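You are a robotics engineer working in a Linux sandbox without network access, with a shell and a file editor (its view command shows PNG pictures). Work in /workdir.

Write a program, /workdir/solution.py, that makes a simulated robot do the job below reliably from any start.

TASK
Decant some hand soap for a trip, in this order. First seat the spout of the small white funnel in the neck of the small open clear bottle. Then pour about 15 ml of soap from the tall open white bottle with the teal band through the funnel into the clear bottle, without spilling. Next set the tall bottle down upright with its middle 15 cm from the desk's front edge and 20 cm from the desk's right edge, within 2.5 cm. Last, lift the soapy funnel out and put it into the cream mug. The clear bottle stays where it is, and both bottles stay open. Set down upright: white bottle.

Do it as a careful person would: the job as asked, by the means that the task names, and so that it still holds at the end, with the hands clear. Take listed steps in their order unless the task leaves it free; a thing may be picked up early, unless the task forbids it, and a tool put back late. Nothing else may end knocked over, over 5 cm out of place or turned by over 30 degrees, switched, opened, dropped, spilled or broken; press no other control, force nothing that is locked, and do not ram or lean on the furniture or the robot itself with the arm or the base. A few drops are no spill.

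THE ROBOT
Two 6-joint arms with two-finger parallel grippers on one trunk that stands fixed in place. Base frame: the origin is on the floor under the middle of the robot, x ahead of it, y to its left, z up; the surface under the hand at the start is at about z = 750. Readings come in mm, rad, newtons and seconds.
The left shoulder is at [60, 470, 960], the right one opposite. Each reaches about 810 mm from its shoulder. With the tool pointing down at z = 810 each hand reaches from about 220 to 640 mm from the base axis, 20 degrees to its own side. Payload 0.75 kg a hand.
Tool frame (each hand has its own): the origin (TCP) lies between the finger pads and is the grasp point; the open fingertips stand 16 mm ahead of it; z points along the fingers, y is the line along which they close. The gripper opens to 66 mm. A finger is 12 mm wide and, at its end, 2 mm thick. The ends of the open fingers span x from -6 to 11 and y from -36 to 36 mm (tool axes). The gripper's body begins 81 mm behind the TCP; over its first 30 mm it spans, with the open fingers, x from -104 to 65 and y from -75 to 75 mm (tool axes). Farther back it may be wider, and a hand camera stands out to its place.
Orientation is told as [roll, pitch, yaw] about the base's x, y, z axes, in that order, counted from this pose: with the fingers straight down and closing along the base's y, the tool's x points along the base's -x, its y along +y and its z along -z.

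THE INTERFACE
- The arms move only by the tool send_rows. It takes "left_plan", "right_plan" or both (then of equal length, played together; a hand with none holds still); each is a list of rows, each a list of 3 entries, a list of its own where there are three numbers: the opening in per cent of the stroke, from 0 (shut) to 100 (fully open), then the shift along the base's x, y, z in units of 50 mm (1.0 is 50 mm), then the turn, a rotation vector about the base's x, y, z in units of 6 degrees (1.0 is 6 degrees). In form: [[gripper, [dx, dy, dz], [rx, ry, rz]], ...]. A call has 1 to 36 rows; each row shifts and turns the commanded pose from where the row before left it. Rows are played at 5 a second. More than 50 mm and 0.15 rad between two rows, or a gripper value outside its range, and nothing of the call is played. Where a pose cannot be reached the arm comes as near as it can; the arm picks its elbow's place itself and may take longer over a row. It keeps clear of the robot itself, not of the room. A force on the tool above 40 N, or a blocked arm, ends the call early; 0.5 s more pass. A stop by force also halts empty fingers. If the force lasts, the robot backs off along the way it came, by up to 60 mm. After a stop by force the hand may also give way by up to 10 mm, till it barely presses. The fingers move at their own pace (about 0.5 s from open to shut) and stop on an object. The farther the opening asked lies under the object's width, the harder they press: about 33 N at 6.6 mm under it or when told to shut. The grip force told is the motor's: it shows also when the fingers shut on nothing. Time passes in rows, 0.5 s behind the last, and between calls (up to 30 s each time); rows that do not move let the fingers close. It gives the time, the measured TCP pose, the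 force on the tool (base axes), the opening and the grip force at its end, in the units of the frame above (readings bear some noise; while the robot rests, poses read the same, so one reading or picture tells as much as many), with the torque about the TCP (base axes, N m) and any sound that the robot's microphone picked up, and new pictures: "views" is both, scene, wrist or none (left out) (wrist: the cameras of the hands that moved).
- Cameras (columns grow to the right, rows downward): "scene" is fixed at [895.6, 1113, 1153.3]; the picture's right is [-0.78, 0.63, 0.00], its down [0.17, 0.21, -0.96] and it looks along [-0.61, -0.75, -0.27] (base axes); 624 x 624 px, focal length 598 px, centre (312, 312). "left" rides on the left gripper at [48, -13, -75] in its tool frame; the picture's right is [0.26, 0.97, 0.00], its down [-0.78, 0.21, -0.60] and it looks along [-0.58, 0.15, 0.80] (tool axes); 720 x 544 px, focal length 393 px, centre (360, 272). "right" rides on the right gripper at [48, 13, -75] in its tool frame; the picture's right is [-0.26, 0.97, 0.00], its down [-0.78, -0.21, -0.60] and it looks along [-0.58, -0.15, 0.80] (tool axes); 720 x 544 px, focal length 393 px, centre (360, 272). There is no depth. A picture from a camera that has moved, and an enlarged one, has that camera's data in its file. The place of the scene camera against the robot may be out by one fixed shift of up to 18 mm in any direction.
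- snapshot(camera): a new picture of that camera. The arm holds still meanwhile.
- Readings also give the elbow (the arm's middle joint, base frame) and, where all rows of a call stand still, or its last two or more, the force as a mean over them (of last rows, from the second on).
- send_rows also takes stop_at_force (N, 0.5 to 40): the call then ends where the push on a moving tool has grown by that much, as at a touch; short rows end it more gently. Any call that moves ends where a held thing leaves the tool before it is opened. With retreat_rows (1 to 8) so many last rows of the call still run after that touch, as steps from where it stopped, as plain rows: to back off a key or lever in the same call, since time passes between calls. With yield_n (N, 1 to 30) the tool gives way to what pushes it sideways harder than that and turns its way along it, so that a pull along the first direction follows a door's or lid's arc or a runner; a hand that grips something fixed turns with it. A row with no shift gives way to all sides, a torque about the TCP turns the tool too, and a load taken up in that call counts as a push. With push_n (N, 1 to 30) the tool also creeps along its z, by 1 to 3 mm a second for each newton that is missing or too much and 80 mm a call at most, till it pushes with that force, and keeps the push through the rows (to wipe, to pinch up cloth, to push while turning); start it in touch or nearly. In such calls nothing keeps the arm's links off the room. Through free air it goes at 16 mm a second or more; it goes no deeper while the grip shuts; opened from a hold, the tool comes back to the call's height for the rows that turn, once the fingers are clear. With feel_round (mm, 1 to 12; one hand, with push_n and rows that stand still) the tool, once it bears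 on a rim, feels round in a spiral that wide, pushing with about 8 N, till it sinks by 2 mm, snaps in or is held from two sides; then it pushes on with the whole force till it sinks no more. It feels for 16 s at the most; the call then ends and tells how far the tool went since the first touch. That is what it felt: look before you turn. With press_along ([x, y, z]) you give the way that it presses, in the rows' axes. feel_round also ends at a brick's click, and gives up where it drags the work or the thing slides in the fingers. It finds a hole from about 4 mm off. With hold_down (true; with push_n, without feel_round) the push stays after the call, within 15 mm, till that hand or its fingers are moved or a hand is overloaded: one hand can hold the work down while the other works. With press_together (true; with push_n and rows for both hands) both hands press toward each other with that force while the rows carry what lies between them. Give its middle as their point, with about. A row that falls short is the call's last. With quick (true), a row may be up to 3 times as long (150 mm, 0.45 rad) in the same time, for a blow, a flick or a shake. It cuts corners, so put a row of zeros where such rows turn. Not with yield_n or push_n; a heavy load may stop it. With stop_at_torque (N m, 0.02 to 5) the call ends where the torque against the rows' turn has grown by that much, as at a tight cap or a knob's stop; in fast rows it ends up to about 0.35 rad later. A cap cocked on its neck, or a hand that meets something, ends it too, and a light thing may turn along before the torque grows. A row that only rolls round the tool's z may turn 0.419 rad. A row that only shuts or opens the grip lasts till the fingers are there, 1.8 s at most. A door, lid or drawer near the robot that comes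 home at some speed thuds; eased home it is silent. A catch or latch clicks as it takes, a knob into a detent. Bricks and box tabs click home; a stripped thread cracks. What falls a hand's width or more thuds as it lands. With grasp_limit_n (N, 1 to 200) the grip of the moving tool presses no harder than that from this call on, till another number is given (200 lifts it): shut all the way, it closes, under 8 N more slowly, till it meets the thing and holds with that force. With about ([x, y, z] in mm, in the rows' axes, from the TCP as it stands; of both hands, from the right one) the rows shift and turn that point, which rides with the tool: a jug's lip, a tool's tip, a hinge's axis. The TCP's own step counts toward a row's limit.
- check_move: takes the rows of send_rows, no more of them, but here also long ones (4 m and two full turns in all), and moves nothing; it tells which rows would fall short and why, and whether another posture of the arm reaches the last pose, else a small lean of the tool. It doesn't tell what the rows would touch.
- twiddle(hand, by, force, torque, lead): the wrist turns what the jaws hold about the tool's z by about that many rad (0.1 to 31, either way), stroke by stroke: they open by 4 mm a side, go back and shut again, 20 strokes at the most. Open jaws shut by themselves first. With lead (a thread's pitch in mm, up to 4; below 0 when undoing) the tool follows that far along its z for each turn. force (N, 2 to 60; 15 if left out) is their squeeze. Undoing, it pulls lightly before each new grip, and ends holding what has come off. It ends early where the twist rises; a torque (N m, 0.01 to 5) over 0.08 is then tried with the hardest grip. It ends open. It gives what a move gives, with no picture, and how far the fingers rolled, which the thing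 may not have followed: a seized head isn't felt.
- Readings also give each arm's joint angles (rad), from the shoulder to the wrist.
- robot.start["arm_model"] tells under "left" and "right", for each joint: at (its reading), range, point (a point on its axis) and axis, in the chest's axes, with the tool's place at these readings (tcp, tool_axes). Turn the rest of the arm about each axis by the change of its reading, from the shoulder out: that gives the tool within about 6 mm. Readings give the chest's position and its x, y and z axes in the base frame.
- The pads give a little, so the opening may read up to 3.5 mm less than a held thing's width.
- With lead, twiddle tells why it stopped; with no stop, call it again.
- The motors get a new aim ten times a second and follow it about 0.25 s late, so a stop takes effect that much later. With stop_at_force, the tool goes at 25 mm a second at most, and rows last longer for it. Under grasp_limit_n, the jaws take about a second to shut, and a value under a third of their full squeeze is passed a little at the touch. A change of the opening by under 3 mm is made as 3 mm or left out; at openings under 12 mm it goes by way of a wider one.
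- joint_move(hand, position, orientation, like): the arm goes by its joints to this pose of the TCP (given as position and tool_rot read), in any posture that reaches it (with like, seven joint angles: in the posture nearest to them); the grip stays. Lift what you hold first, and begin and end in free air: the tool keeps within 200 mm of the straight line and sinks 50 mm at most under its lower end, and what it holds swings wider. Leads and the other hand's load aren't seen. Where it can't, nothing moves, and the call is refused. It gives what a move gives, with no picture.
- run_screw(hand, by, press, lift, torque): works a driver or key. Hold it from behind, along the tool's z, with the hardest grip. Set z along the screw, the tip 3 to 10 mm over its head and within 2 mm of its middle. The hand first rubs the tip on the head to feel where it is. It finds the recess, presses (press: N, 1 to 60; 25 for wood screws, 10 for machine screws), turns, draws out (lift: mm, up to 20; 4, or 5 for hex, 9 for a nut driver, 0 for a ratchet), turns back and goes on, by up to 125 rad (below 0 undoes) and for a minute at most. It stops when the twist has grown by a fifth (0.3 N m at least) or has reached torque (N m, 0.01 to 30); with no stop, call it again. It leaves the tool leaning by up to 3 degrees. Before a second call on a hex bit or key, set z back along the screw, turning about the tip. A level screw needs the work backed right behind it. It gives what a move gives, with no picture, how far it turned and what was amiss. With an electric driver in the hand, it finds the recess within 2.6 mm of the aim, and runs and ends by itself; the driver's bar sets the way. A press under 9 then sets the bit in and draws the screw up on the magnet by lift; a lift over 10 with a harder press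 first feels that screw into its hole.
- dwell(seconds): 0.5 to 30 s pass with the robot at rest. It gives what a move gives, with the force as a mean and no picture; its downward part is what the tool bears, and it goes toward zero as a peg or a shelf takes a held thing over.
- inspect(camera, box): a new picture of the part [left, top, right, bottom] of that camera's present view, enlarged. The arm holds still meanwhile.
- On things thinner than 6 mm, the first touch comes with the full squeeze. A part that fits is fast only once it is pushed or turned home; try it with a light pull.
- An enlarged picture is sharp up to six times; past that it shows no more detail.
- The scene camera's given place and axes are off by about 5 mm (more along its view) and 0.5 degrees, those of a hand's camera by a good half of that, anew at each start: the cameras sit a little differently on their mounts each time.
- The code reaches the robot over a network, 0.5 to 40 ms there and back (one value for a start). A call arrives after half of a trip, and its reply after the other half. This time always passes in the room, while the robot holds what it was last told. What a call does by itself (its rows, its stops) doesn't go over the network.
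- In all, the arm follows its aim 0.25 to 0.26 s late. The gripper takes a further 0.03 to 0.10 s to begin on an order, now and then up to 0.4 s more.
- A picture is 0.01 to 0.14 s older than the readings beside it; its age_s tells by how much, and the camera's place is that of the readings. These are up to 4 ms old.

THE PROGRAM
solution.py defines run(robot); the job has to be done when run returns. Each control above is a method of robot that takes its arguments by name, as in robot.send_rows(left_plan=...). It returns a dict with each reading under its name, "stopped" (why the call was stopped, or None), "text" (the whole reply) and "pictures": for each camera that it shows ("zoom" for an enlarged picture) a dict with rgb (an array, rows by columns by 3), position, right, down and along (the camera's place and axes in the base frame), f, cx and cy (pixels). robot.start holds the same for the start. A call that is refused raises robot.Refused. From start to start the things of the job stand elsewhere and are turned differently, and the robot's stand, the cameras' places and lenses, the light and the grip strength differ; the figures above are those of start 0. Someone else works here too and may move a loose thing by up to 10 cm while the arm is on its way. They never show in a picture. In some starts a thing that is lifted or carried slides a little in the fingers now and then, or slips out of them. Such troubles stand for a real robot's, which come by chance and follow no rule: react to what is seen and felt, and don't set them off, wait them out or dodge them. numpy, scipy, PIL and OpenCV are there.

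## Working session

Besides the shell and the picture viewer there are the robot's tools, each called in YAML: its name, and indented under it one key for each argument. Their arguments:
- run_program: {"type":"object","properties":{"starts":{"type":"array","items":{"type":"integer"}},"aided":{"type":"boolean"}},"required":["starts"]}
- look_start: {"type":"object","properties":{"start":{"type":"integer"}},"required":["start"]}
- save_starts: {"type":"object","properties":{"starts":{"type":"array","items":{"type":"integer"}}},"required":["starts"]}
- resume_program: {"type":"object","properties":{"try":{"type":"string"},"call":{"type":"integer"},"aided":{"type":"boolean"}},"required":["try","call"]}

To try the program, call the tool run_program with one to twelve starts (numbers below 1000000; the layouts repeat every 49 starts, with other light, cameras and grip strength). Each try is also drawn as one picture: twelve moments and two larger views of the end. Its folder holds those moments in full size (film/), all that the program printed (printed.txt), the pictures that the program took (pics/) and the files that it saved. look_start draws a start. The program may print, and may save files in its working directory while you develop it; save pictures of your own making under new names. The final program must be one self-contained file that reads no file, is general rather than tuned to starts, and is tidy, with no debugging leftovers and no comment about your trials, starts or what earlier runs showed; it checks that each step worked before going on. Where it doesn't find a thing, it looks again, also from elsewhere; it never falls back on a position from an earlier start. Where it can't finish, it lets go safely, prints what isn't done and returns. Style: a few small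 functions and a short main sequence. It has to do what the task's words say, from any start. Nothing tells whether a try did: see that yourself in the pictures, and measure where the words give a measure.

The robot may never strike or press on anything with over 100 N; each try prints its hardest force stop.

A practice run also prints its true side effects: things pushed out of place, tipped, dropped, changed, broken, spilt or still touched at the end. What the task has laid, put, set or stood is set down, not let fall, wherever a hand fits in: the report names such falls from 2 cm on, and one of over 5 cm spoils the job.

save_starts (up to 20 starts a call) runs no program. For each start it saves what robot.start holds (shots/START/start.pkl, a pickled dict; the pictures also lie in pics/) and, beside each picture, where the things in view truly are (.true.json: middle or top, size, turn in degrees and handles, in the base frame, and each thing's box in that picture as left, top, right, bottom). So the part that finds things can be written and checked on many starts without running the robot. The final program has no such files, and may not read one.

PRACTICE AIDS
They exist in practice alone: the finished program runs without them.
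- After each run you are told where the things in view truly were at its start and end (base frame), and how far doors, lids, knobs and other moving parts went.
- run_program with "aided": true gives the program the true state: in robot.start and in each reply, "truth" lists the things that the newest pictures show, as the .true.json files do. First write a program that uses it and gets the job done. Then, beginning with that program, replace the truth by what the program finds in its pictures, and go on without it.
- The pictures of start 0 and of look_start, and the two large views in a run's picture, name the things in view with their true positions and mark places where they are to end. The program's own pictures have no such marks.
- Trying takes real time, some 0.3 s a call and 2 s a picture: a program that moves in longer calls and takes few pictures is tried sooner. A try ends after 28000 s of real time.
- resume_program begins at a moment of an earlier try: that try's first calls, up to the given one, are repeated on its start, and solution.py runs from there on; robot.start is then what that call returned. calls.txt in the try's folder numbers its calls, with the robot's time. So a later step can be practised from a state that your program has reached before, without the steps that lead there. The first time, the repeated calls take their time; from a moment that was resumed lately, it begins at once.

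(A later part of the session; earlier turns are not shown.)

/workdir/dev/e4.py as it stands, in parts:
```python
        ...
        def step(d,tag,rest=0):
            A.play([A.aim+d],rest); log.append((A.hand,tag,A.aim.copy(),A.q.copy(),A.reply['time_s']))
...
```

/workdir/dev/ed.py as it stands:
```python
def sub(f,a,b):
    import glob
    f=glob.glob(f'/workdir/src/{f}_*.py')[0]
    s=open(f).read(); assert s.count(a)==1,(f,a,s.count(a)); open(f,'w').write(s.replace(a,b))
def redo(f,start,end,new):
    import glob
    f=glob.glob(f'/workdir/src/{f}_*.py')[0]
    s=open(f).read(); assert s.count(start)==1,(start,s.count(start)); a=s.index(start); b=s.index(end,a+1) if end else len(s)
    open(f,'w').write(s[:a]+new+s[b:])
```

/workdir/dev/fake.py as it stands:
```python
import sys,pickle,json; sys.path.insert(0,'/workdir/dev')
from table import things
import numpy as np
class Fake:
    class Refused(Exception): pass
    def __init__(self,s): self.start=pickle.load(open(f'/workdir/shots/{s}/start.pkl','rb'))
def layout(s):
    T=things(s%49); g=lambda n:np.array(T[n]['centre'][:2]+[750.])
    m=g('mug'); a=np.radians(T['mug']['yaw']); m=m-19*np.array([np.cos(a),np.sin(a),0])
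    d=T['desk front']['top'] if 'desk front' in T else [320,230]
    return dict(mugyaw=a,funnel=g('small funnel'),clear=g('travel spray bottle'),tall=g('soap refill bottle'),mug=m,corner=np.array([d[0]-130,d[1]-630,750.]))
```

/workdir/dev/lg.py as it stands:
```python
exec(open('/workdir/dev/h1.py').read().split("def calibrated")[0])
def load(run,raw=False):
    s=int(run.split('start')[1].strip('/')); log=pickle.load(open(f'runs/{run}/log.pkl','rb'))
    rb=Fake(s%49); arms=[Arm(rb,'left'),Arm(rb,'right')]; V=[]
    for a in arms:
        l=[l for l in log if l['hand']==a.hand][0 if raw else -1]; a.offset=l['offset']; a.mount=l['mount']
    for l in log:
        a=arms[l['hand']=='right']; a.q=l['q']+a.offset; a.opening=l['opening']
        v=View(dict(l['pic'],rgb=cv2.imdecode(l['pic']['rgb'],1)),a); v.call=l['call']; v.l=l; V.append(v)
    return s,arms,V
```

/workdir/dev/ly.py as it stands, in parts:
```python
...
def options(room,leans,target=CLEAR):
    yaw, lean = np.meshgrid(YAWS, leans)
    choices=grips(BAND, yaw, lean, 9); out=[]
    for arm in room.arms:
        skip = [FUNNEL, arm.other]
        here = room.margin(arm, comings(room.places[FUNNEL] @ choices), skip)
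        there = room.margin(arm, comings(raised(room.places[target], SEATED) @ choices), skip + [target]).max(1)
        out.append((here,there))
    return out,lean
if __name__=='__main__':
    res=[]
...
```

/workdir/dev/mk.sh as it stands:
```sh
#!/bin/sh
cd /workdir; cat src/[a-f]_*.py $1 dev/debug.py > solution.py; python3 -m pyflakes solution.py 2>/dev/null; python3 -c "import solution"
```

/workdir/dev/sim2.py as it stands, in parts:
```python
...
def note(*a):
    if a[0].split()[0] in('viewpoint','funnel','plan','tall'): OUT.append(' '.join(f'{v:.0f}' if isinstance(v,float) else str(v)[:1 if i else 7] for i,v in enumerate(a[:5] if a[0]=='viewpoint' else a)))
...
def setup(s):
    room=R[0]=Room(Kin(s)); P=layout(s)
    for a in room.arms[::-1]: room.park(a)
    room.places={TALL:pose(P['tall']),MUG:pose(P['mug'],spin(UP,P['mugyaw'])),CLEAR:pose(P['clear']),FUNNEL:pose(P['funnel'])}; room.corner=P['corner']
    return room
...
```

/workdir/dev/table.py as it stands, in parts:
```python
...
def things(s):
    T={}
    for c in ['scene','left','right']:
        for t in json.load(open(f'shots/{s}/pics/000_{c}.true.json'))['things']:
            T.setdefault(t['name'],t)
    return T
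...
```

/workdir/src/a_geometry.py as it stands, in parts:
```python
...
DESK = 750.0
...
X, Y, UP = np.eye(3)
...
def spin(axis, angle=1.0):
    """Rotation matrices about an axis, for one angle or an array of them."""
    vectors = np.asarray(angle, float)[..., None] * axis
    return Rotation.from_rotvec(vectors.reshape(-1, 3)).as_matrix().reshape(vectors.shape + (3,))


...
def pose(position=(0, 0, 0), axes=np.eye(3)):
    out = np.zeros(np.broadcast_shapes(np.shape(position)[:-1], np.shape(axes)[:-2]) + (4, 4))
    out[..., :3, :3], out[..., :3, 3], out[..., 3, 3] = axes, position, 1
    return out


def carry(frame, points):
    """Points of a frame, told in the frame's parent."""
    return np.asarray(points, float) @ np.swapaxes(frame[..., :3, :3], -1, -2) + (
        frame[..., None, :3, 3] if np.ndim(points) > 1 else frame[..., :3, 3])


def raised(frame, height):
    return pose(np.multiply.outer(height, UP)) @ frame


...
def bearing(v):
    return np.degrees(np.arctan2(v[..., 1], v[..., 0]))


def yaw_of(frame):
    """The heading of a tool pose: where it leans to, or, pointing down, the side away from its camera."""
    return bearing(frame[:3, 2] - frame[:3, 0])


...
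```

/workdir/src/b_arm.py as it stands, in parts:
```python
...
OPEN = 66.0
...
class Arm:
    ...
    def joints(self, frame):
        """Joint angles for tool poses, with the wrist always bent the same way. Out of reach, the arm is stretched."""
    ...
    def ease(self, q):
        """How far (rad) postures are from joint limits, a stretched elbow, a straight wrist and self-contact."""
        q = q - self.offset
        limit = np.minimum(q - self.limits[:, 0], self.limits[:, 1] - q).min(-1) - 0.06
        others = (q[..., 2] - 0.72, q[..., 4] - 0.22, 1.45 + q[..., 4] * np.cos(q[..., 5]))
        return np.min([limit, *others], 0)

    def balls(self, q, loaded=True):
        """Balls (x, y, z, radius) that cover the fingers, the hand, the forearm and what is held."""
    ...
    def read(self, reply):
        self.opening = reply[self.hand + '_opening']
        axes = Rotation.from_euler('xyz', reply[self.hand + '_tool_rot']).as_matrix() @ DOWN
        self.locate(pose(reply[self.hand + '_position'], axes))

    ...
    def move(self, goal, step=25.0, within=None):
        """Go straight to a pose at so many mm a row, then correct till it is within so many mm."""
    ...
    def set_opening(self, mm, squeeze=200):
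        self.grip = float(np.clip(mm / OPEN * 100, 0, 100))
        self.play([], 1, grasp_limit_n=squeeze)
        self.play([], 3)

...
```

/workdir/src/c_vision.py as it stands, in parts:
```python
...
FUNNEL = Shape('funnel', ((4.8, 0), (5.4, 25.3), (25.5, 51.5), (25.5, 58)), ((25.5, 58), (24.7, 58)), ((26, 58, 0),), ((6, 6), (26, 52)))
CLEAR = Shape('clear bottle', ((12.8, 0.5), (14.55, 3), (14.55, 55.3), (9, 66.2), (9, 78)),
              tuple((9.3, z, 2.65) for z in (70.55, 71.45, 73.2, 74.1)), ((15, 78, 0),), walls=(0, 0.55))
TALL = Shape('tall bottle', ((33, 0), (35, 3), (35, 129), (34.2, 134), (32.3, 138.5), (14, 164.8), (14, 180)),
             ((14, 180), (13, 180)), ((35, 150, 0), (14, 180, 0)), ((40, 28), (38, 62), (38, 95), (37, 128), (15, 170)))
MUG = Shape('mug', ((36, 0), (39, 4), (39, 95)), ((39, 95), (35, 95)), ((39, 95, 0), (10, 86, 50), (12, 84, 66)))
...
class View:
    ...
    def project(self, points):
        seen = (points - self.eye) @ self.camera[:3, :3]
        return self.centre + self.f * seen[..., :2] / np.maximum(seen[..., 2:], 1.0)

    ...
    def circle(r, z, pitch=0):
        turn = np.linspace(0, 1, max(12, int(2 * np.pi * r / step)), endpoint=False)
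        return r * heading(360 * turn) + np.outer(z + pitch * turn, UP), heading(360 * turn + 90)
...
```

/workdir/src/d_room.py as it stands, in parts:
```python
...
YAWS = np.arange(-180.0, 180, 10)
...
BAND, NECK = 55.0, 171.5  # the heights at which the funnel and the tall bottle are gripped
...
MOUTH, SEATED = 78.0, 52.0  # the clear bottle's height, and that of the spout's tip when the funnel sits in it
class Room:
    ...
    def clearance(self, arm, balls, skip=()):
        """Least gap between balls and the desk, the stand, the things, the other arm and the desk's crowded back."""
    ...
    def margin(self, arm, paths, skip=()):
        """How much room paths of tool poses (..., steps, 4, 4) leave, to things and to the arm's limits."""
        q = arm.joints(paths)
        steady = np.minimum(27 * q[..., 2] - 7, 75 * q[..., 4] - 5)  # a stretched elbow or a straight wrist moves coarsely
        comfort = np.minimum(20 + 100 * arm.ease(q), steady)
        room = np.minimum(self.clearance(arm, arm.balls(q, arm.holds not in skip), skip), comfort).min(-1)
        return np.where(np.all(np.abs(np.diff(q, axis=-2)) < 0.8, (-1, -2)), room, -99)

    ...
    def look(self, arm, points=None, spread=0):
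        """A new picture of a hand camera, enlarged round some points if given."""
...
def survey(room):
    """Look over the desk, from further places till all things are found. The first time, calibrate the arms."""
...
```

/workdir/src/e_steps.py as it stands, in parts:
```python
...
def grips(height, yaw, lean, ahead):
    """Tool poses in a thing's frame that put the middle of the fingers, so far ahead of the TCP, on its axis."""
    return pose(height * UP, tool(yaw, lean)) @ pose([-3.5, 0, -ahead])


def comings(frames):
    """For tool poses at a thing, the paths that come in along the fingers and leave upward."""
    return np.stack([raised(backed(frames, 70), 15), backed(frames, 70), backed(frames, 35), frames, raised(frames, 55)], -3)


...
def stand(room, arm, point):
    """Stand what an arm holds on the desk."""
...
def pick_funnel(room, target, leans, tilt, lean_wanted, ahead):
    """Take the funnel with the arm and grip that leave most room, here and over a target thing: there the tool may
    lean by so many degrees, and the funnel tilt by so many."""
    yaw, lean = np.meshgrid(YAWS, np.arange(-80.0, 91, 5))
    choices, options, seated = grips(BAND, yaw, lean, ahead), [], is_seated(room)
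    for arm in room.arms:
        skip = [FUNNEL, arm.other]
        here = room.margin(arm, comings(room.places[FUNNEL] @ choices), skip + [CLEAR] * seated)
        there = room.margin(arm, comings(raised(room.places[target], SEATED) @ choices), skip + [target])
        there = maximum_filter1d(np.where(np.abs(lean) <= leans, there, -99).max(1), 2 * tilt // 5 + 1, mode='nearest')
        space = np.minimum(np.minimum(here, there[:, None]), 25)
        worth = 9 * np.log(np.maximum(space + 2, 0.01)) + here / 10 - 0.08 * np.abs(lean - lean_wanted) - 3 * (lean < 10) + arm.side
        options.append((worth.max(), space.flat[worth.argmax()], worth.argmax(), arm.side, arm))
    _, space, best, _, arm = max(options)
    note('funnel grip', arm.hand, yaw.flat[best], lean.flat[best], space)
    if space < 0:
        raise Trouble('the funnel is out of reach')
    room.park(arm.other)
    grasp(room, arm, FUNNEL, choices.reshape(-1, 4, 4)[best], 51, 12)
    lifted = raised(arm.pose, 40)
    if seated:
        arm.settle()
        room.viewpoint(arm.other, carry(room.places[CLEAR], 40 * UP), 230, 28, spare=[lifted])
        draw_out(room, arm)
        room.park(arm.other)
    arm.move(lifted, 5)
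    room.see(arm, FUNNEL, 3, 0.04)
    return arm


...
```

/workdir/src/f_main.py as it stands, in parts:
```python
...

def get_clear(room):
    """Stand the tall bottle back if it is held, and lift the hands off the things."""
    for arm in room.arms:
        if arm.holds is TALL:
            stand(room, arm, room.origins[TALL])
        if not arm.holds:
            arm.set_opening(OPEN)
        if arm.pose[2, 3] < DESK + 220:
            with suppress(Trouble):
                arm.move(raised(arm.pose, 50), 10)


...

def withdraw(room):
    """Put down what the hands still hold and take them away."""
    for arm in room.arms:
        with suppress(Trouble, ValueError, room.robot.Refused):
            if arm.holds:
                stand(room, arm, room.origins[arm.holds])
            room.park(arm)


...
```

```bash
cd /workdir; cat dev/sim2.py; cat dev/debug.py; cat dev/rs.sh; cat dev/sum.sh
```

```text
exec(open('/workdir/dev/sim.py').read().split("if __name__")[0])
OUT=[]
def note(*a):
    if a[0].split()[0] in('viewpoint','funnel','plan','tall'): OUT.append(' '.join(f'{v:.0f}' if isinstance(v,float) else str(v)[:1 if i else 7] for i,v in enumerate(a[:5] if a[0]=='viewpoint' else a)))
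Room.look=lambda self,arm,points=None,spread=0: View(self.robot.start['pictures'][arm.hand],arm)
def fit(views,shape,place,spread,lean=0): return place,1.0
def soap_level(view,empty,place,a): return R[0].poured+(3 if (R[0].right.pose@R[0].right.held)[2,2]<.1 else 0)
_lim=look_into_mug
def look_into_mug(room): _lim(room); return True
_so=Arm.set_opening
def so(self,mm,squeeze=200):
    _so(self,mm if mm else (51 if squeeze<20 else 27),squeeze)
Arm.set_opening=so
_sr=Kin.send_rows
def sr(self,**k): self.state['time_s']+=1; return _sr(self,**k)
Kin.send_rows=sr
R=[None]
def setup(s):
    room=R[0]=Room(Kin(s)); P=layout(s)
    for a in room.arms[::-1]: room.park(a)
    room.places={TALL:pose(P['tall']),MUG:pose(P['mug'],spin(UP,P['mugyaw'])),CLEAR:pose(P['clear']),FUNNEL:pose(P['funnel'])}; room.corner=P['corner']
    return room
if __name__=='__main__':
  for s in (map(int,sys.argv[1:]) if sys.argv[1:] else range(49)):
    room=setup(s); OUT.clear(); t=time.time()
    try:
        for st in (seat_funnel,pour,set_down,stow_funnel): st(room)
        for a in room.arms: room.park(a)
    except Trouble as e: OUT.append('!! '+st.__name__+' '+str(e))
    print(s,'|'.join(OUT).replace('viewpoi','v'),flush=True)
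import pickle,time as _time
np.set_printoptions(precision=1,suppress=True,linewidth=200)
LOG=[]; TRUTH={}; CALLS=[0]
def note(*a):
    def f(v):
        if isinstance(v,np.ndarray) and v.shape==(4,4): return f'{v[:3,3]} ax{(100*v[:2,2])}' + (' z%.2f'%v[2,2] if v[2,2]<.9 else '')
        return f'{v:.2f}' if isinstance(v,(float,np.floating)) else str(v)
    if ROOM and a[0] in ('DONE','neck','TROUBLE','plan pour','plan mug','funnel grip','mark'): STATES[CALLS[0]]=pickle.dumps(state(ROOM[0]))
    NOTES.write(f'{CALLS[0]:3d} '+' '.join(map(f,a))+'\n'); NOTES.flush()
NOTES=open('notes.txt','w')
NAMES={'small funnel':'funnel','travel spray bottle':'clear','soap refill bottle':'tall','mug':'mug'}
class Spy:
    def __init__(self,robot): self.r=robot; self.start=robot.start; self.Refused=robot.Refused; self.last=None
    def __getattr__(self,n):
        def call(**k):
            r=getattr(self.r,n)(**k); CALLS[0]+=1
            if r.get('stopped'): note('STOPPED',r['stopped'])
            if 'left_position' in r: self.reply=r
            for t in r.get('truth') or []:
                if t['name'] in NAMES:
                    v=(t['centre'],t.get('tilt'))
                    if TRUTH.get(t['name'])!=v: note('      true',NAMES[t['name']],*v)
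                    TRUTH[t['name']]=v
            return r
        return call
_View=View
class View(_View):
    def __init__(self,picture,arm):
        super().__init__(picture,arm)
        if picture is not arm.robot.start['pictures'][arm.hand]:
            LOG.append(dict(call=CALLS[0],hand=arm.hand,q=self.q,opening=self.opening,offset=arm.offset,mount=arm.mount,holds=arm.holds and arm.holds.name,held=arm.held,pic=dict(picture,rgb=cv2.imencode('.png',picture['rgb'])[1])))
_run=run
PLAYS=[]
_Arm=Arm
class Arm(_Arm):
    def play(self,aims,rest=0,**o):
        q0=self.q
        try: super().play(aims,rest,**o)
        finally: PLAYS.append(dict(call=CALLS[0],hand=self.hand,t=self.robot.reply['time_s'],aim=self.aim,q0=q0,q=self.q,slack=self.slack,n=len(aims),rest=rest,force=self.robot.reply[self.hand+'_ft_force'],j=np.array(self.robot.reply[self.hand+'_joint angles'])[JOINTS]+self.offset,opening=self.opening))
ROOM=[]; STATES={}
def state(room):
    d={k:v for k,v in vars(room).items() if k not in('robot','arms','left','right','places','origins')}
    for k in('places','origins'): d[k]={s.name:v for s,v in getattr(room,k).items()}
    return d,[{k:(v and v.name if k=='holds' else v) for k,v in vars(a).items() if k not in('robot','other')} for a in room.arms]
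_Room=Room
class Room(_Room):
    def __init__(self,robot): super().__init__(robot); ROOM[:]=[self]
def dump(robot):
    pickle.dump(PLAYS,open('plays.pkl','wb')); pickle.dump((robot.start,STATES),open('states.pkl','wb')); pickle.dump(LOG,open('log.pkl','wb'))
def restore(robot,run,call):
    start,states=pickle.load(open(f'/workdir/runs/{run}/states.pkl','rb')); spy=Spy(robot); spy.start=start; CALLS[0]=call
    room=Room(spy); d,arms=pickle.loads(states[call]); S={s.name:s for s in(FUNNEL,CLEAR,TALL,MUG)}
    for k in('places','origins'): d[k]={S[n]:v for n,v in d[k].items()}
    vars(room).update(d)
    for a,v in zip(room.arms,arms): vars(a).update(v); a.holds=a.holds and S[a.holds]
    return room
def run(robot):
    try: _run(Spy(robot))
    finally: dump(robot)
#!/bin/sh
# rs.sh RUN CALL 'python statements using room'
cd /workdir; sh dev/mk.sh; cat >> solution.py <<EOF
def run(robot):
    room=restore(robot,'$1',$2)
    try:
        $3
    finally: dump(room.robot)
EOF
#!/bin/sh
# one-screen summary of a run
sh /workdir/dev/n.sh $1 | grep -E "corner|calibration|dip|lip|neck|DONE|TROUBLE|plan|grip [lr]|tall grip|STOP|floor" | awk '{if($2=="dip") {if($5>0) printf "(%s %s) ",$4,$5} else printf "%s; ",$0}' | sed 's/\.00//g; s/  */ /g'; echo
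sh /workdir/dev/n.sh $1 | grep " see " | awk '{k=$3" "$4; s=$NF+0; if(!(k in a)||s<a[k]) {a[k]=s; c[k]=$1}} END{for(k in a) printf "%s min %s @%s; ",k,a[k],c[k]; print ""}'
echo misses: $(grep -c " miss " /workdir/runs/$1*/notes.txt)
```

```bash
cd /workdir; cat dev/sim.py; cat > dev/t141.py <<'E'
exec(open('/workdir/dev/sim2.py').read().split("if __name__")[0])
import pickle
start,states=pickle.load(open('/workdir/runs/053_start141/states.pkl','rb'))
print(sorted(states))
d,arms=pickle.loads(states[92])
room=setup(141)
S={s.name:s for s in(FUNNEL,CLEAR,TALL,MUG)}
for k in('places','origins'): d[k]={S[n]:v for n,v in d[k].items()}
vars(room).update(d)
for a,v in zip(room.arms,arms): vars(a).update(v); a.holds=a.holds and S[a.holds]
arm=room.left
print(arm.held, arm.shoulder)
seat = carry(room.places[CLEAR], SEATED * UP)
turns=YAWS
yaws = np.radians(turns + bearing(seat - arm.shoulder) - yaw_of(np.linalg.inv(arm.held)))
frames = pose(seat, spin(UP, yaws)) @ np.linalg.inv(arm.held)
m=room.margin(arm, comings(frames), [arm.holds, CLEAR, arm.other])
np.set_printoptions(precision=2,suppress=True,linewidth=200)
for t,mm,f in zip(turns,m,frames):
    if mm>-40: print(t,mm,arm.ease(arm.joints(comings(f))),arm.ease(arm.joints(raised(f,66))),arm.joints(raised(f,66)), f[:3,2])
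E
cd dev; python3 t141.py
```

```text
"""Kinematic stand-in for the robot, to check planning code offline."""
import os,glob,time; os.chdir('/workdir')
exec(''.join(open(f).read() for f in sorted(glob.glob('src/[a-f]_*.py'))))
from fake import *
np.set_printoptions(precision=1,suppress=True,linewidth=200)
def note(*a): pass
PLAY=PLAY*0
class Kin(Fake):
    def __init__(self,s):
        super().__init__(s); self.state={k:v for k,v in self.start.items()}; self.rows=0
    def send_rows(self,left_plan=None,right_plan=None,**k):
        for h,plan in (('left',left_plan),('right',right_plan)):
            for g,d,r in plan or []:
                self.rows+=1
                self.state[h+'_position']=np.add(self.state[h+'_position'],np.multiply(d,50))
                self.state[h+'_tool_rot']=(Rotation.from_rotvec(np.radians(np.multiply(r,6)))*Rotation.from_euler('xyz',self.state[h+'_tool_rot'])).as_euler('xyz')
                self.state[h+'_opening']=g*.66
        return dict(self.state,stopped=None)
    def snapshot(self,camera): return self.start
if __name__=='__main__':
    for s in range(0,49,4):
        room=Room(Kin(s)); t=time.time()
        for shift in (0,40,-35):
            for arm in room.arms[::-1]: room.park(arm)
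            for arm,post in itertools.product(room.arms,SURVEY):
                try: room.park(arm,shift,post)
                except Trouble as e: print(s,shift,post,e)
        print(s,room.robot.rows,round(time.time()-t,1))Traceback (most recent call last):
  File "/workdir/dev/t141.py", line 1, in <module>
    exec(open('/workdir/dev/sim2.py').read().split("if __name__")[0])
    ~~~~^^^^^^^^^^^^^^^^^^^^^^^^^^^^^^^^^^^^^^^^^^^^^^^^^^^^^^^^^^^^^
  File "<string>", line 1
    exec(open('/workdir/dev/sim.py').read().split("
                                                  ^
SyntaxError: unterminated string literal (detected at line 1)
```

```bash
cd /workdir/dev; sed -i '1s/.*/from importlib import import_module; import sys; __name__="x"; exec(open("\/workdir\/dev\/sim2.py").read())/' t141.py; python3 t141.py
```

```text
[33, 39, 74, 92, 109, 125, 141, 157, 173, 189]Traceback (most recent call last):
  File "/workdir/dev/t141.py", line 6, in <module>
    room=setup(141)
  File "<string>", line 19, in setup
  File "<string>", line 10, in __init__
  File "/workdir/dev/fake.py", line 6, in __init__
    def __init__(self,s): self.start=pickle.load(open(f'/workdir/shots/{s}/start.pkl','rb'))
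                                                 ~~~~^^^^^^^^^^^^^^^^^^^^^^^^^^^^^^^^^^^^^^
FileNotFoundError: [Errno 2] No such file or directory: '/workdir/shots/141/start.pkl'
```

```bash
cd /workdir/dev; sed -i 's/setup(141)/setup(43)/' t141.py; python3 t141.py
```

```text
[33, 39, 74, 92, 109, 125, 141, 157, 173, 189]
[[-0.7 -0.  -0.7 43.7]
 [ 0.   1.  -0.   0.8]
 [ 0.7 -0.  -0.7 50.2]
 [ 0.   0.   0.   1. ]] [ 60.  470.  959.8]
-150.0 -31.534787695230435 [-0.52 -0.52 -0.52 -0.52 -0.52] -0.5153478769523043 [ 0.84  1.24  0.2   0.43  2.37 -2.49] [-0.63  0.28 -0.73]
-140.0 -31.534787695230435 [-0.52 -0.52 -0.52 -0.52 -0.52] -0.5153478769523043 [ 0.82  1.23  0.2   0.53  2.31 -2.3 ] [-0.67  0.16 -0.73]
-130.0 -31.534787695230435 [-0.52 -0.52 -0.52 -0.52 -0.52] -0.5153478769523043 [ 0.79  1.23  0.2   0.62  2.23 -2.14] [-0.69  0.04 -0.73]
-120.0 -31.534787695230435 [-0.52 -0.52 -0.52 -0.52 -0.52] -0.5153478769523043 [ 0.77  1.23  0.2   0.68  2.14 -1.99] [-0.68 -0.08 -0.73]
-110.0 -31.534787695230435 [-0.52 -0.52 -0.52 -0.52 -0.52] -0.5153478769523043 [ 0.76  1.22  0.2   0.73  2.04 -1.85] [-0.66 -0.19 -0.73]
-100.0 -31.534787695230435 [-0.52 -0.52 -0.52 -0.52 -0.52] -0.5153478769523043 [ 0.74  1.22  0.2   0.76  1.93 -1.72] [-0.62 -0.31 -0.73]
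-90.0 -31.534787695230435 [-0.52 -0.52 -0.52 -0.52 -0.52] -0.5153478769523043 [ 0.73  1.22  0.2   0.77  1.82 -1.59] [-0.55 -0.41 -0.73]
-80.0 -31.534787695230435 [-0.52 -0.52 -0.52 -0.52 -0.52] -0.5153478769523043 [ 0.73  1.21  0.2   0.77  1.71 -1.46] [-0.47 -0.5  -0.73]
-70.0 -31.534787695230435 [-0.52 -0.52 -0.52 -0.52 -0.52] -0.5153478769523043 [ 0.73  1.2   0.2   0.75  1.6  -1.33] [-0.38 -0.57 -0.73]
-60.0 -31.534787695230435 [-0.52 -0.52 -0.52 -0.52 -0.52] -0.5153478769523043 [ 0.74  1.2   0.2   0.71  1.48 -1.19] [-0.28 -0.63 -0.73]
-50.0 -31.534787695230435 [-0.52 -0.52 -0.52 -0.52 -0.52] -0.5153478769523043 [ 0.76  1.19  0.2   0.66  1.37 -1.04] [-0.16 -0.67 -0.73]
-40.0 -31.534787695230435 [-0.52 -0.52 -0.52 -0.52 -0.52] -0.5153478769523043 [ 0.78  1.19  0.2   0.58  1.26 -0.88] [-0.04 -0.69 -0.73]
-30.0 -31.534787695230435 [-0.03  0.01 -0.22 -0.52 -0.52] -0.5153478769523043 [ 0.81  1.18  0.2   0.47  1.16 -0.69] [ 0.08 -0.68 -0.73]
-20.0 -31.534787695230435 [ 0.18  0.21  0.02 -0.31 -0.52] -0.5153478769523043 [ 0.84  1.18  0.2   0.34  1.08 -0.48] [ 0.19 -0.66 -0.73]
-10.0 -9.392150508156412 [ 0.28  0.31  0.13 -0.13 -0.29] -0.36865378174011204 [ 0.88  1.1   0.34  0.19  0.96 -0.26] [ 0.31 -0.62 -0.73]
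0.0 -1.8507833874554755 [ 0.32  0.32  0.17 -0.08 -0.22] -0.2695359658704935 [ 0.92  1.05  0.44  0.01  0.89 -0.  ] [ 0.41 -0.55 -0.73]
10.0 -7.332073551082608 [ 0.29  0.32  0.14 -0.12 -0.27] -0.33921488971406694 [ 0.96  1.09  0.37 -0.17  0.94  0.27] [ 0.5  -0.47 -0.73]
20.0 -31.534787695230435 [ 0.2   0.22  0.04 -0.27 -0.52] -0.5153478769523043 [ 1.    1.18  0.2  -0.32  1.07  0.48] [ 0.57 -0.38 -0.73]
30.0 -31.534787695230435 [ 0.01  0.05 -0.17 -0.52 -0.52] -0.5153478769523043 [ 1.04  1.18  0.2  -0.46  1.15  0.7 ] [ 0.63 -0.28 -0.73]
40.0 -31.534787695230435 [-0.52 -0.4  -0.52 -0.52 -0.52] -0.5153478769523043 [ 1.07  1.19  0.2  -0.57  1.24  0.89] [ 0.67 -0.16 -0.73]
50.0 -31.534787695230435 [-0.52 -0.52 -0.52 -0.52 -0.52] -0.5153478769523043 [ 1.09  1.19  0.2  -0.65  1.35  1.06] [ 0.69 -0.04 -0.73]
60.0 -31.534787695230435 [-0.52 -0.52 -0.52 -0.52 -0.52] -0.5153478769523043 [ 1.1   1.2   0.2  -0.71  1.46  1.21] [ 0.68  0.08 -0.73]
70.0 -31.534787695230435 [-0.52 -0.52 -0.52 -0.52 -0.52] -0.5153478769523043 [ 1.11  1.2   0.2  -0.75  1.58  1.35] [ 0.66  0.19 -0.73]
80.0 -31.534787695230435 [-0.52 -0.52 -0.52 -0.52 -0.52] -0.5153478769523043 [ 1.12  1.21  0.2  -0.77  1.7   1.48] [ 0.62  0.31 -0.73]
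90.0 -31.534787695230435 [-0.52 -0.52 -0.52 -0.52 -0.52] -0.5153478769523043 [ 1.11  1.22  0.2  -0.77  1.81  1.61] [ 0.55  0.41 -0.73]
100.0 -31.534787695230435 [-0.52 -0.52 -0.52 -0.52 -0.52] -0.5153478769523043 [ 1.11  1.22  0.2  -0.76  1.92  1.73] [ 0.47  0.5  -0.73]
110.0 -31.534787695230435 [-0.52 -0.52 -0.52 -0.52 -0.52] -0.5153478769523043 [ 1.09  1.22  0.2  -0.73  2.02  1.86] [ 0.38  0.57 -0.73]
120.0 -31.534787695230435 [-0.52 -0.52 -0.52 -0.52 -0.52] -0.5153478769523043 [ 1.08  1.23  0.2  -0.69  2.12  2.  ] [ 0.28  0.63 -0.73]
130.0 -31.534787695230435 [-0.52 -0.52 -0.52 -0.52 -0.52] -0.5153478769523043 [ 1.06  1.23  0.2  -0.63  2.22  2.15] [ 0.16  0.67 -0.73]
140.0 -31.534787695230435 [-0.52 -0.52 -0.52 -0.52 -0.52] -0.5153478769523043 [ 1.03  1.23  0.2  -0.55  2.3   2.31] [ 0.04  0.69 -0.73]
150.0 -31.534787695230435 [-0.52 -0.52 -0.52 -0.52 -0.52] -0.5153478769523043 [ 1.01  1.24  0.2  -0.44  2.37  2.49] [-0.08  0.68 -0.73]
```

```bash
cd /workdir/dev; cat > t141.py <<'E'
__name__="x"; import sys; exec(open("/workdir/dev/sim2.py").read())
import pickle
start,states=pickle.load(open('/workdir/runs/053_start141/states.pkl','rb'))
np.set_printoptions(precision=0,suppress=True,linewidth=250)
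for c in (33,74):
  d,arms=pickle.loads(states[c])
  room=setup(43)
  S={s.name:s for s in(FUNNEL,CLEAR,TALL,MUG)}
  for k in('places','origins'): d[k]={S[n]:v for n,v in d[k].items()}
  vars(room).update(d)
  for a,v in zip(room.arms,arms): vars(a).update(v); a.holds=a.holds and S[a.holds]
  yaw, lean = np.meshgrid(YAWS, np.arange(-80.0, 91, 5))
  choices = grips(BAND, yaw, lean, 9)
  print(lean[:,0])
  for arm in room.arms:
    skip = [FUNNEL, arm.other]
    here = room.margin(arm, comings(room.places[FUNNEL] @ choices), skip)
    P=comings(raised(room.places[CLEAR], SEATED) @ choices)
    there = room.margin(arm, P, skip + [CLEAR])
    print(arm.hand); print(here.max(1)); print(there.max(1)); print(YAWS[there.argmax(1)])
    for l in range(24,31):
        q=arm.joints(P[l,there[l].argmax()]); print(lean[l,0], (100*q[:,2]),(100*q[:,4]), room.clearance(arm,arm.balls(q),skip+[CLEAR]))
E
python3 t141.py
```

```text
[-80. -75. -70. -65. -60. -55. -50. -45. -40. -35. -30. -25. -20. -15. -10.  -5.   0.   5.  10.  15.  20.  25.  30.  35.  40.  45.  50.  55.  60.  65.  70.  75.  80.  85.  90.]
left
[-32. -27. -14.  -1.  12.  26.  31.  35.  36.  38.  38.  37.  36.  34.  32.  29.  25.  28.  31.  34.  36.  37.  38.  37.  39.  40.  42.  44.  38.  29.  19.  10.   2.  -7. -16.]
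[ 13.  18.  18.  17.  16.  15.  16.  11. -12. -32. -32. -32. -32. -32. -32. -32. -32. -32. -32. -32. -32. -32. -32. -32. -32.   9.  14.  14.  15.  16.  17.  18.  25.  25.  22.]
[ 130.  110.  110.  110.  110.  110.  130.  130.  130. -180. -180. -180. -180. -180. -180. -180. -180. -180. -180. -180. -180. -180. -180. -180. -180.  -50.  -50.  -70.  -70.  -70.  -70.  -70.  -60.  -60.  -60.]
40.0 [20. 20. 20. 20. 20.] [219. 217. 214. 210. 216.] [ 86.  85.  87.  77. 101.]
45.0 [109. 111.  94.  70.  60.] [54. 51. 54. 61. 76.] [58. 55. 37. 20. 41.]
50.0 [123. 124. 107.  85.  79.] [36. 33. 36. 43. 55.] [59. 57. 39. 22. 40.]
55.0 [125. 127. 110.  88.  84.] [43. 41. 42. 45. 55.] [50. 46. 31. 14. 46.]
60.0 [135. 135. 118.  97.  94.] [39. 38. 37. 38. 44.] [49. 42. 27. 15. 46.]
65.0 [142. 142. 125. 104. 102.] [41. 42. 38. 36. 38.] [46. 38. 27. 16. 46.]
70.0 [147. 147. 130. 108. 108.] [49. 50. 45. 40. 38.] [39. 39. 28. 17. 46.]
right
[-33. -27. -14.  -1.  12.  20.  24.  27.  25.  26.  30.  36.  35.  33.  31.  27.  23.  26.  30.  33.  35.  36.  37.  37.  36.  36.  28.  21.  16.  14.   8.   7.   2.  -7. -16.]
[13. 14. 15. 15. 15. 14. 12. 11. 10. 10. 10. 15. 19. 22. 20. 16.  4. 15. 20. 22. 20. 15. 10. 10. 10. 10. 11. 12. 13. 14. 15. 14. 13. 10.  4.]
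[ 140.  140.  140.  140.  140.  140.  140.  140.  140.  -60.  -60. -170. -170. -170. -170. -130. -120.   40.   40.   10.    0.    0.  120.  120.  120.  120.  -40.  -40.  -40.  -40.  -40.  -40.  -40.  -40.  -30.]
40.0 [77. 81. 88. 94. 86.] [162. 158. 149. 141. 152.] [22. 22. 22. 10. 39.]
45.0 [78. 81. 88. 94. 87.] [163. 160. 151. 143. 153.] [16. 16. 21. 10. 37.]
50.0 [84. 87. 93. 98. 92.] [161. 158. 150. 143. 151.] [49. 46. 28. 11. 36.]
55.0 [84. 86. 93. 97. 93.] [163. 161. 153. 146. 152.] [49. 47. 29. 12. 34.]
60.0 [83. 85. 92. 96. 94.] [165. 164. 156. 149. 155.] [49. 49. 30. 13. 33.]
65.0 [82. 83. 90. 95. 94.] [168. 167. 159. 152. 157.] [50. 50. 32. 14. 31.]
70.0 [80. 81. 88. 94. 94.] [171. 170. 163. 156. 160.] [51. 51. 33. 15. 29.]
[-80. -75. -70. -65. -60. -55. -50. -45. -40. -35. -30. -25. -20. -15. -10.  -5.   0.   5.  10.  15.  20.  25.  30.  35.  40.  45.  50.  55.  60.  65.  70.  75.  80.  85.  90.]
left
[  7.  14.  18.  19.  19.  19.  19.  19.  19.  17.  12.  13.  14.  18.  14.   8.   3.  -4.   1.   7.  15.  12.  12.  16.  19.  20.  20.  19.  19.  19.  18.  12.   2.  -5. -32.]
[ 13.  18.  18.  17.  16.  15.  16.  11. -12. -32. -32. -32. -32. -32. -32. -32. -32. -32. -32. -32. -32. -32. -32. -32. -32.   9.  14.  14.  15.  16.  17.  18.  25.  25.  22.]
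[ 130.  110.  110.  110.  110.  110.  130.  130.  130. -180. -180. -180. -180. -180. -180. -180. -180. -180. -180. -180. -180. -180. -180. -180. -180.  -50.  -50.  -70.  -70.  -70.  -70.  -70.  -60.  -60.  -60.]
40.0 [20. 20. 20. 20. 20.] [219. 217. 214. 210. 216.] [ 86.  85.  87.  77. 101.]
45.0 [109. 111.  94.  70.  60.] [54. 51. 54. 61. 76.] [58. 55. 37. 20. 41.]
50.0 [123. 124. 107.  85.  79.] [36. 33. 36. 43. 55.] [59. 57. 39. 22. 40.]
55.0 [125. 127. 110.  88.  84.] [43. 41. 42. 45. 55.] [50. 46. 31. 14. 46.]
60.0 [135. 135. 118.  97.  94.] [39. 38. 37. 38. 44.] [49. 42. 27. 15. 46.]
65.0 [142. 142. 125. 104. 102.] [41. 42. 38. 36. 38.] [46. 38. 27. 16. 46.]
70.0 [147. 147. 130. 108. 108.] [49. 50. 45. 40. 38.] [39. 39. 28. 17. 46.]
right
[ 19.  19.  18.  14.  14.  14.   8.   7.  -1. -18. -33. -33. -33. -33. -33. -33. -33. -33. -33. -33. -33. -33. -33. -33.  -1.   4.   9.  12.  14.  14.  17.  19.  19.  19.  19.]
[13. 14. 15. 15. 15. 14. 12. 11. 10. 10. 10. 15. 19. 22. 20. 16.  4. 15. 20. 22. 20. 15. 10. 10. 10. 10. 11. 12. 13. 14. 15. 14. 13. 10.  4.]
[ 140.  140.  140.  140.  140.  140.  140.  140.  140.  -60.  -60. -170. -170. -170. -170. -130. -120.   40.   40.   10.    0.    0.  120.  120.  120.  120.  -40.  -40.  -40.  -40.  -40.  -40.  -40.  -40.  -30.]
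40.0 [77. 81. 88. 94. 86.] [162. 158. 149. 141. 152.] [22. 22. 22. 10. 39.]
45.0 [78. 81. 88. 94. 87.] [163. 160. 151. 143. 153.] [16. 16. 21. 10. 37.]
50.0 [84. 87. 93. 98. 92.] [161. 158. 150. 143. 151.] [49. 46. 28. 11. 36.]
55.0 [84. 86. 93. 97. 93.] [163. 161. 153. 146. 152.] [49. 47. 29. 12. 34.]
60.0 [83. 85. 92. 96. 94.] [165. 164. 156. 149. 155.] [49. 49. 30. 13. 33.]
65.0 [82. 83. 90. 95. 94.] [168. 167. 159. 152. 157.] [50. 50. 32. 14. 31.]
70.0 [80. 81. 88. 94. 94.] [171. 170. 163. 156. 160.] [51. 51. 33. 15. 29.]
```

```bash
cd /workdir; export PYTHONPATH=$PYTHONPATH:dev; python3 - <<'E'
from ed import *
sub('e',"""        there = room.margin(arm, comings(raised(room.places[target], SEATED) @ choices), skip + [target])
        there = maximum_filter1d(np.where(np.abs(lean) <= leans, there, -99).max(1), 2 * tilt // 5 + 1, mode='nearest')
""","""        there = room.margin(arm, comings(raised(room.places[target], SEATED) @ choices), skip + [target]).max(1)
        there = np.minimum(there, minimum_filter1d(there, 5) + 36)  # the funnel may turn a little between the fingers
        there = maximum_filter1d(np.where(np.abs(lean[:, 0]) <= leans, there, -99), 2 * tilt // 5 + 1, mode='nearest')
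""")
redo('f',"def get_clear","def withdraw",'''def get_clear(room, stuck):
    """Stand the tall bottle back if it is held, and the funnel too if the job is stuck. Lift the hands off the things."""
    for arm in room.arms:
        if arm.holds is TALL or (arm.holds and stuck):
            stand(room, arm, room.origins[arm.holds])
        if not arm.holds:
            arm.set_opening(OPEN)
        if arm.pose[2, 3] < DESK + 220:
            with suppress(Trouble):
                arm.move(raised(arm.pose, 50), 10)


def persist(room, step):
    """Do a step; after trouble, start it again from a new look. Tell whether it got done."""
    troubles = []
    while len(troubles) < 8:
        try:
            if troubles or not room.places:
                get_clear(room, len(troubles) > 1 and troubles[-1] == troubles[-2])
                survey(room)
            step(room)
            note('DONE', step.__name__)
            return True
        except (Trouble, ValueError, room.robot.Refused) as trouble:
            troubles.append(f'{step.__name__}: {trouble}')
            print(troubles[-1])
            note('TROUBLE', step.__name__, trouble)
    return False


''')
E
cat dev/cn.py; cat dev/cd.py; for r in runs/053* runs/051*; do echo $r $(grep corner $r/notes.txt); done; ls runs/053_start134
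```

```text
"""Corner and frame errors with the present calibrate()."""
import sys
exec(open('/workdir/dev/cc2.py').read())
for run in RUNS:
    if run[:3]<'045': continue
    arms,V=raw(run,13); s=int(run.split('start')[1]); l=pickle.load(open(f'runs/{run}/log.pkl','rb'))[12]
    a=arms[0]; a.mount=np.linalg.inv(a.links(V[0].q)[2])@V[0].camera
    calibrate(arms,V[:12]); V[12].place(); c=layout(s)['corner']
    front,sh=desk_edge([V[12]],0,np.arange(60,340,2.),np.arange(660,860,2.))
    right,sh2=desk_edge(V[:12],1,np.arange(-600,-200,2.),front+np.arange(60,240,2.))
    f2,sh3=desk_edge(V[6:12],0,np.arange(60,340,2.),right+np.arange(20,400,2.))
    D=[d for d in C[run]['out'] if d['name']=='tall' and d['hand']=='right']; d=D[-1]; a=arms[1]
    e=carry(a.links(d['q']+a.offset)[2]@a.mount,d['p'])-d['true']
    print(run,c[:2],'front %+.0f right %+.0f'%(front-c[0],right-c[1]),'right arm front %+.0f %.2f'%(f2-c[0],sh3),'tall',e,'=> miss',np.array([front,right])-c[:2]-e[:2],np.round(judge(arms,C[run]['out']),1),flush=True)
"""Data: object position in the camera frame (from the noted fits) with the true position."""
exec(open('/workdir/dev/lg.py').read())
import re
H={'funnel':29,'clear':39,'tall':90,'mug':47}
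def data(run):
    s=int(run.split('start')[1]); log={l['call']:l for l in pickle.load(open(f'runs/{run}/log.pkl','rb'))}
    rb=Fake(s%49); arms=dict(left=Arm(rb,'left'),right=Arm(rb,'right')); L=layout(s); T={}; out=[]
    lines=[l.split(None,1) for l in open(f'runs/{run}/notes.txt')]; lines.sort(key=lambda l:(int(l[0]),not l[1].startswith('true')))
    for c,t in lines:
        c=int(c); w=t.split(); n=[float(x) for x in re.findall(r'-?\d+\.?\d*',t)]
        if w[0]=='true': T[w[1]]=(np.array(n[:3]),n[3] if len(n)>3 else 0)
        if w[0]=='see' and n[-1]>.42 and c in log and w[2] in T:
            l=log[c]; a=arms[w[1]]; name=w[2]; true,tilt=T[name]
            if tilt>8: continue
            if name=='mug': true=L['mug']+47*UP
            ax=np.array([n[3]/100,n[4]/100,0]); ax[2]=np.sqrt(1-ax@ax)
            cam=a.links(l['q']+l['offset'])[2]@l['mount']; inv=np.linalg.inv(cam); p=np.array(n[:3])+H[name]*ax
            out.append(dict(call=c,hand=w[1],name=name,q=l['q'],p=carry(inv,p),ax=inv[:3,:3]@ax,true=true,tilt=tilt,err=p-true,holds=l['holds'],offset=l['offset'],mount=l['mount']))
    return arms,out
def solve(a,D,extra=None,ne=0):
    q=np.array([d['q'] for d in D]); p=np.array([d['p'] for d in D]); t=np.array([d['true'] for d in D]); ax=np.array([d['ax'] for d in D]); up=np.array([d['tilt']<.5 for d in D])
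    def res(x):
        dq=x[:6]+(extra(a,q,D,x[12:]) if extra else 0)
        cam=a.links(q+dq)[2]@D[0]['mount']@pose(x[9:12]*200,spin(x[6:9]))
        e=np.einsum('nij,nj->ni',cam[:,:3,:3],p)+cam[:,:3,3]-t
        return e,np.einsum('nij,nj->ni',cam[:,:3,:3],ax)[:,:2]*up[:,None]*60
    f=lambda x:np.r_[res(x)[0].ravel(),res(x)[1].ravel(),x[:6]*10,x[6:12]*100,x[12:]*10]
    x=least_squares(f,np.r_[D[0]['offset'],np.zeros(6+ne)],loss='soft_l1',f_scale=1.5).x
    return x,res(x)[0]
def thin(D):
    o=[]
    for d in D:
        if not any(e['name']==d['name'] and np.abs(e['q']-d['q']).max()<.06 for e in o): o.append(d)
    return o
if __name__=='__main__':
  for run in sys.argv[1:]:
    arms,out=data(run)
    for h in arms:
        D=thin([d for d in out if d['hand']==h])
        if len(D)<6: continue
        x,e=solve(arms[h],D); e0=length(np.array([d['err'] for d in D]))
        print(run,h,len(D),'before %.1f max %.1f after %.1f max %.1f'%(e0.mean(),e0.max(),length(e).mean(),length(e).max()),np.degrees(D[0]['offset']),'->',np.degrees(x[:9]),x[9:]*200)
runs/053_start124 33 corner 190.00 -350.00 0.66 0.68 190.00 0.47
runs/053_start125 33 corner 152.00 -454.00 0.62 0.74 168.00 0.18
runs/053_start127 33 corner 144.00 -452.00 0.66 0.70 152.00 0.02
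runs/053_start128 33 corner 176.00 -400.00 0.63 0.70 192.00 0.49
runs/053_start129 33 corner 180.00 -402.00 0.65 0.72 188.00 0.44
runs/053_start131 33 corner 196.00 -402.00 0.66 0.76 184.00 0.39
runs/053_start132 33 corner 136.00 -352.00 0.65 0.65 120.00 0.02
runs/053_start134 33 corner 210.00 -402.00 0.63 0.70 208.00 0.34
runs/053_start136 33 corner 138.00 -402.00 0.64 0.70 150.00 0.01
runs/053_start138 33 corner 134.00 -348.00 0.62 0.58 128.00 0.01
runs/053_start140 33 corner 140.00 -450.00 0.64 0.71 152.00 0.01
runs/053_start141 33 corner 188.00 -448.00 0.66 0.60 192.00 0.44
runs/051_start100 33 corner 140.00 -350.00 0.64 0.59 150.00 0.02
runs/051_start104 33 corner 196.00 -348.00 0.66 0.81 194.00 0.48
runs/051_start105 33 corner 196.00 -352.00 0.66 0.73 190.00 0.43
runs/051_start107 33 corner 236.00 -350.00 0.65 0.74 238.00 0.84
runs/051_start109 33 corner 186.00 -350.00 0.66 0.69 186.00 0.44
runs/051_start111 33 corner 200.00 -402.00 0.64 0.71 190.00 0.48
runs/051_start112 33 corner 148.00 -398.00 0.64 0.68 164.00 0.02
runs/051_start114 33 corner 196.00 -456.00 0.63 0.75 186.00 0.48
runs/051_start116 33 corner 244.00 -452.00 0.67 0.84 238.00 0.81
runs/051_start117 33 corner 186.00 -396.00 0.66 0.77 192.00 0.46
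runs/051_start118 33 corner 152.00 -404.00 0.62 0.71 168.00 0.22
runs/051_start123 33 corner 232.00 -400.00 0.64 0.83 240.00 0.83
calls.txt
film
film.png
log.pkl
notes.txt
pics
plays.pkl
printed.txt
solution.py
states.pkl
```

```bash
cd /workdir; cat dev/cc2.py | head -60; cat dev/p13.py; cat dev/lg.py; python3 dev/cd.py 053_start134 053_start125 053_start131 051_start118
```

```text
import sys
exec(open('/workdir/dev/cb.py').read().split("if __name__=='__main__':\n  for run in sys.argv[1:]:\n    arms,V=raw")[0])
RUNS=[r for r in RUNS if r[:3] not in('047','049') and os.path.exists(f'runs/{r}/notes.txt') and 'calibration' in open(f'runs/{r}/notes.txt').read()]
C=pickle.load(open('dev/cc.pkl','rb')) if os.path.exists('dev/cc.pkl') else {}
for run in RUNS:
    if run not in C:
        arms,V=raw(run); C[run]=dict(m=list(matches(V)),q=[v.q for v in V],mounts=[pose(camera_shift([v for v in V if v.arm is a]))@a.mount for a in arms],out=data(run)[1])
pickle.dump(C,open('dev/cc.pkl','wb'))
for run in RUNS: C[run]['out']=[d for d in C[run]['out'] if length(d['err'])<45]
R=[r for r in pickle.load(open('dev/po.pkl','rb')) if abs(r[1][1])<.05]; XS=np.array([x[:6] for s,x in R])
def cal(run,usual=(0.02, 0.005, 0.005, 0.05, 0.03, 0.05),mu=.004,ref=None,sig=3,w=.7,tols=np.geomspace(40,2,20),hw=1.,view=0,shift=0):
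    c=C[run]; rb=Fake(int(run.split('start')[1])%49); arms=[Arm(rb,'left'),Arm(rb,'right')]; first,second,a,b=c['m']; q=np.array(c['q'])
    Ls=[]
    for arm in arms:
        P=np.diag(np.array(usual)**-2.)
        if ref=='emp': P=np.linalg.inv(XS.T@XS/len(XS)*1.3)
        elif ref is not None:
            q0=np.array(ref) if len(ref)==6 else arm.q if ref=='start' else arm.joints(pose([ref[0],ref[1]*arm.side,ref[2]],tool(ref[3]*arm.side,ref[4])))
            J=(arm.links(q0+np.eye(6)/1000)[2][:,:3,3]-arm.links(q0)[2][:3,3])*1000/sig; P=P+J@J.T
        Ls.append(np.linalg.cholesky(np.linalg.inv(P)))
    def st(x): return [(L@p[:6],m@pose(p[9:]*shift,spin(p[6:9]*mu))) for L,m,p in zip(Ls,c['mounts'],x[:24].reshape(2,12))]
    def cams(x):
        o=np.concatenate([arm.links(q[6*i:6*i+6]+s[0])[2]@s[1] for i,(arm,s) in enumerate(zip(arms,st(x)))])
        return o@pose(axes=spin(x[24:].reshape(12,3)*view)) if view else o
    def misfit(x):
        cameras=cams(x)
        u, v = (np.einsum('nij,nj->ni', cameras[k, :3, :3], rays) for k, rays in ((first, a), (second, b)))
        base, across = cameras[second, :3, 3] - cameras[first, :3, 3], np.cross(u, v)
        apart = np.sum(base * across, 1) / np.hypot(length(np.cross(base, u)), length(np.cross(base, v)))
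        height = cameras[first, 2, 3] + u[:, 2] * np.sum(np.cross(base, v) * across, 1) / length(across) ** 2
        return np.r_[apart * 393, (height - DESK) * length(across)*hw]
    x=np.zeros(24+36*bool(view))
    for tolerance in tols:
        miss = misfit(x)
        weight = w / tolerance / (1 + (miss / tolerance) ** 2)
        slopes = np.array([(misfit(x + e / 1000) - miss) * 1000 * weight for e in np.eye(len(x))])
        x -= np.linalg.solve(slopes @ slopes.T + np.eye(len(x)), slopes @ (miss * weight) + x)
    for arm,s in zip(arms,st(x)): arm.offset,arm.mount=s
    return arms,x
def bench(tag,**k):
    r=np.array([judge(cal(run,**k)[0],C[run]['out']) for run in RUNS]).ravel(); print(f'{tag:22s} {np.nanmean(r):.2f} rms {np.sqrt(np.nanmean(r**2)):.2f} worst',np.sort(r[r>0])[::-1][:8],flush=True)
exec(open('/workdir/dev/lg.py').read())
s,arms,V=load(sys.argv[1]); cs=list(map(int,sys.argv[2:]))
ims=[cv2.resize(np.clip(v.light[::-1,::-1,::-1]*1.2,0,255).astype(np.uint8),None,fx=.6,fy=.6,interpolation=cv2.INTER_AREA) for c in cs for v in V if v.call==c]
ims+=[0*ims[0]]*(-len(ims)%3 if len(ims)>3 else 0)
cv2.imwrite('dev/m.png',np.vstack([np.hstack(ims[i:i+3]) for i in range(0,len(ims),3)]))
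exec(open('/workdir/dev/h1.py').read().split("def calibrated")[0])
def load(run,raw=False):
    s=int(run.split('start')[1].strip('/')); log=pickle.load(open(f'runs/{run}/log.pkl','rb'))
    rb=Fake(s%49); arms=[Arm(rb,'left'),Arm(rb,'right')]; V=[]
    for a in arms:
        l=[l for l in log if l['hand']==a.hand][0 if raw else -1]; a.offset=l['offset']; a.mount=l['mount']
    for l in log:
        a=arms[l['hand']=='right']; a.q=l['q']+a.offset; a.opening=l['opening']
        v=View(dict(l['pic'],rgb=cv2.imdecode(l['pic']['rgb'],1)),a); v.call=l['call']; v.l=l; V.append(v)
    return s,arms,V
053_start134 left 14 before 3.6 max 8.2 after 1.7 max 4.0 [ 2.9 -0.7  1.4 -5.8 -4.5 -1. ] -> [ 2.8 -0.3  1.5 -5.8 -4.4 -2.  -0.3  0.3  0.4] [-2.1  3.5  2.4]
053_start134 right 13 before 2.3 max 4.8 after 0.9 max 3.3 [ 0.3  0.3 -0.3 -1.   0.3 -0.7] -> [ 0.2  0.3 -0.4 -0.9  0.2 -0.7 -0.1  0.2  0.1] [ 0.6 -0.2  1. ]
053_start125 left 11 before 4.6 max 7.2 after 2.8 max 6.6 [ 0.5 -0.6  1.   0.5 -2.4  6.6] -> [ 0.7 -0.5  1.3  0.7 -2.3  5.4 -0.6  0.1 -0.1] [0.8 3.1 1. ]
053_start125 right 15 before 4.8 max 8.2 after 1.1 max 3.0 [-1.4  0.2 -0.7  2.1  2.1 -1.7] -> [-1.6  0.1 -0.2  2.6  1.4 -1.8 -0.5 -0.1 -0.3] [ 1.5 -2.2  2.6]
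053_start131 left 13 before 4.5 max 7.9 after 1.4 max 3.0 [ 0.5 -0.7  0.7 -0.  -1.4  1.1] -> [ 0.7 -0.3  0.7  0.1 -2.   0.2 -0.   0.2  0.1] [0.6 2.9 1.7]
053_start131 right 13 before 6.7 max 10.6 after 1.6 max 3.5 [ 1.7 -0.5  0.3 -3.7 -1.1  1.8] -> [ 1.5  0.6  0.2 -4.  -1.9  1.4 -0.2 -0.2 -0.3] [ 2.8  4.1 -0.2]
051_start118 left 12 before 2.8 max 6.1 after 1.2 max 2.2 [ 1.2 -0.3  1.  -1.4 -3.   1.2] -> [ 1.4 -0.4  1.8 -1.5 -3.8  0.  -0.3  0.  -0.2] [3.  3.1 0.1]
051_start118 right 15 before 4.0 max 6.6 after 1.2 max 2.8 [-0.8  0.4 -0.8  1.1  2.   1.4] -> [-0.9  0.4 -0.5  1.3  1.6  0.8 -0.   0.   0. ] [ 0.  -0.7  0.4]
```

```bash
cd /workdir; cat > dev/fe.py <<'E'
exec(open('/workdir/dev/lg.py').read())
rows=[]
for run in sys.argv[1:]:
    s,arms,V=load(run); c=layout(s)['corner']; print(run,c, open(f'runs/{run}/notes.txt').read().split('corner')[1].split('\n')[0])
    ims=[]
    for v in [V[12]]+V[6:12]:
        im=np.clip(v.light[:,:,::-1]*1.1,0,255).astype(np.uint8).copy()
        for pts in ([[c[0],y,750] for y in range(int(c[1]),900,20)],[[x,c[1],750] for x in range(int(c[0]),800,20)]):
            pts=np.array(pts,float); ok=(pts-v.eye)@v.camera[:3,2]>20
            for p in v.project(pts[ok]): cv2.circle(im,tuple(int(round(t)) for t in p),2,(0,0,255),-1)
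        ims.append(cv2.resize(im[::-1,::-1],None,fx=.62,fy=.62,interpolation=cv2.INTER_AREA))
    rows.append(np.vstack([np.hstack(ims[:3]),np.hstack(ims[3:6])]))
cv2.imwrite('dev/m.png',np.vstack(rows))
E
python3 dev/fe.py 053_start134 053_start125
```

```text
053_start134 [ 190. -400.  750.]  210.00 -402.00 0.63 0.70 208.00 0.34
053_start125 [ 140. -450.  750.]  152.00 -454.00 0.62 0.74 168.00 0.18
```

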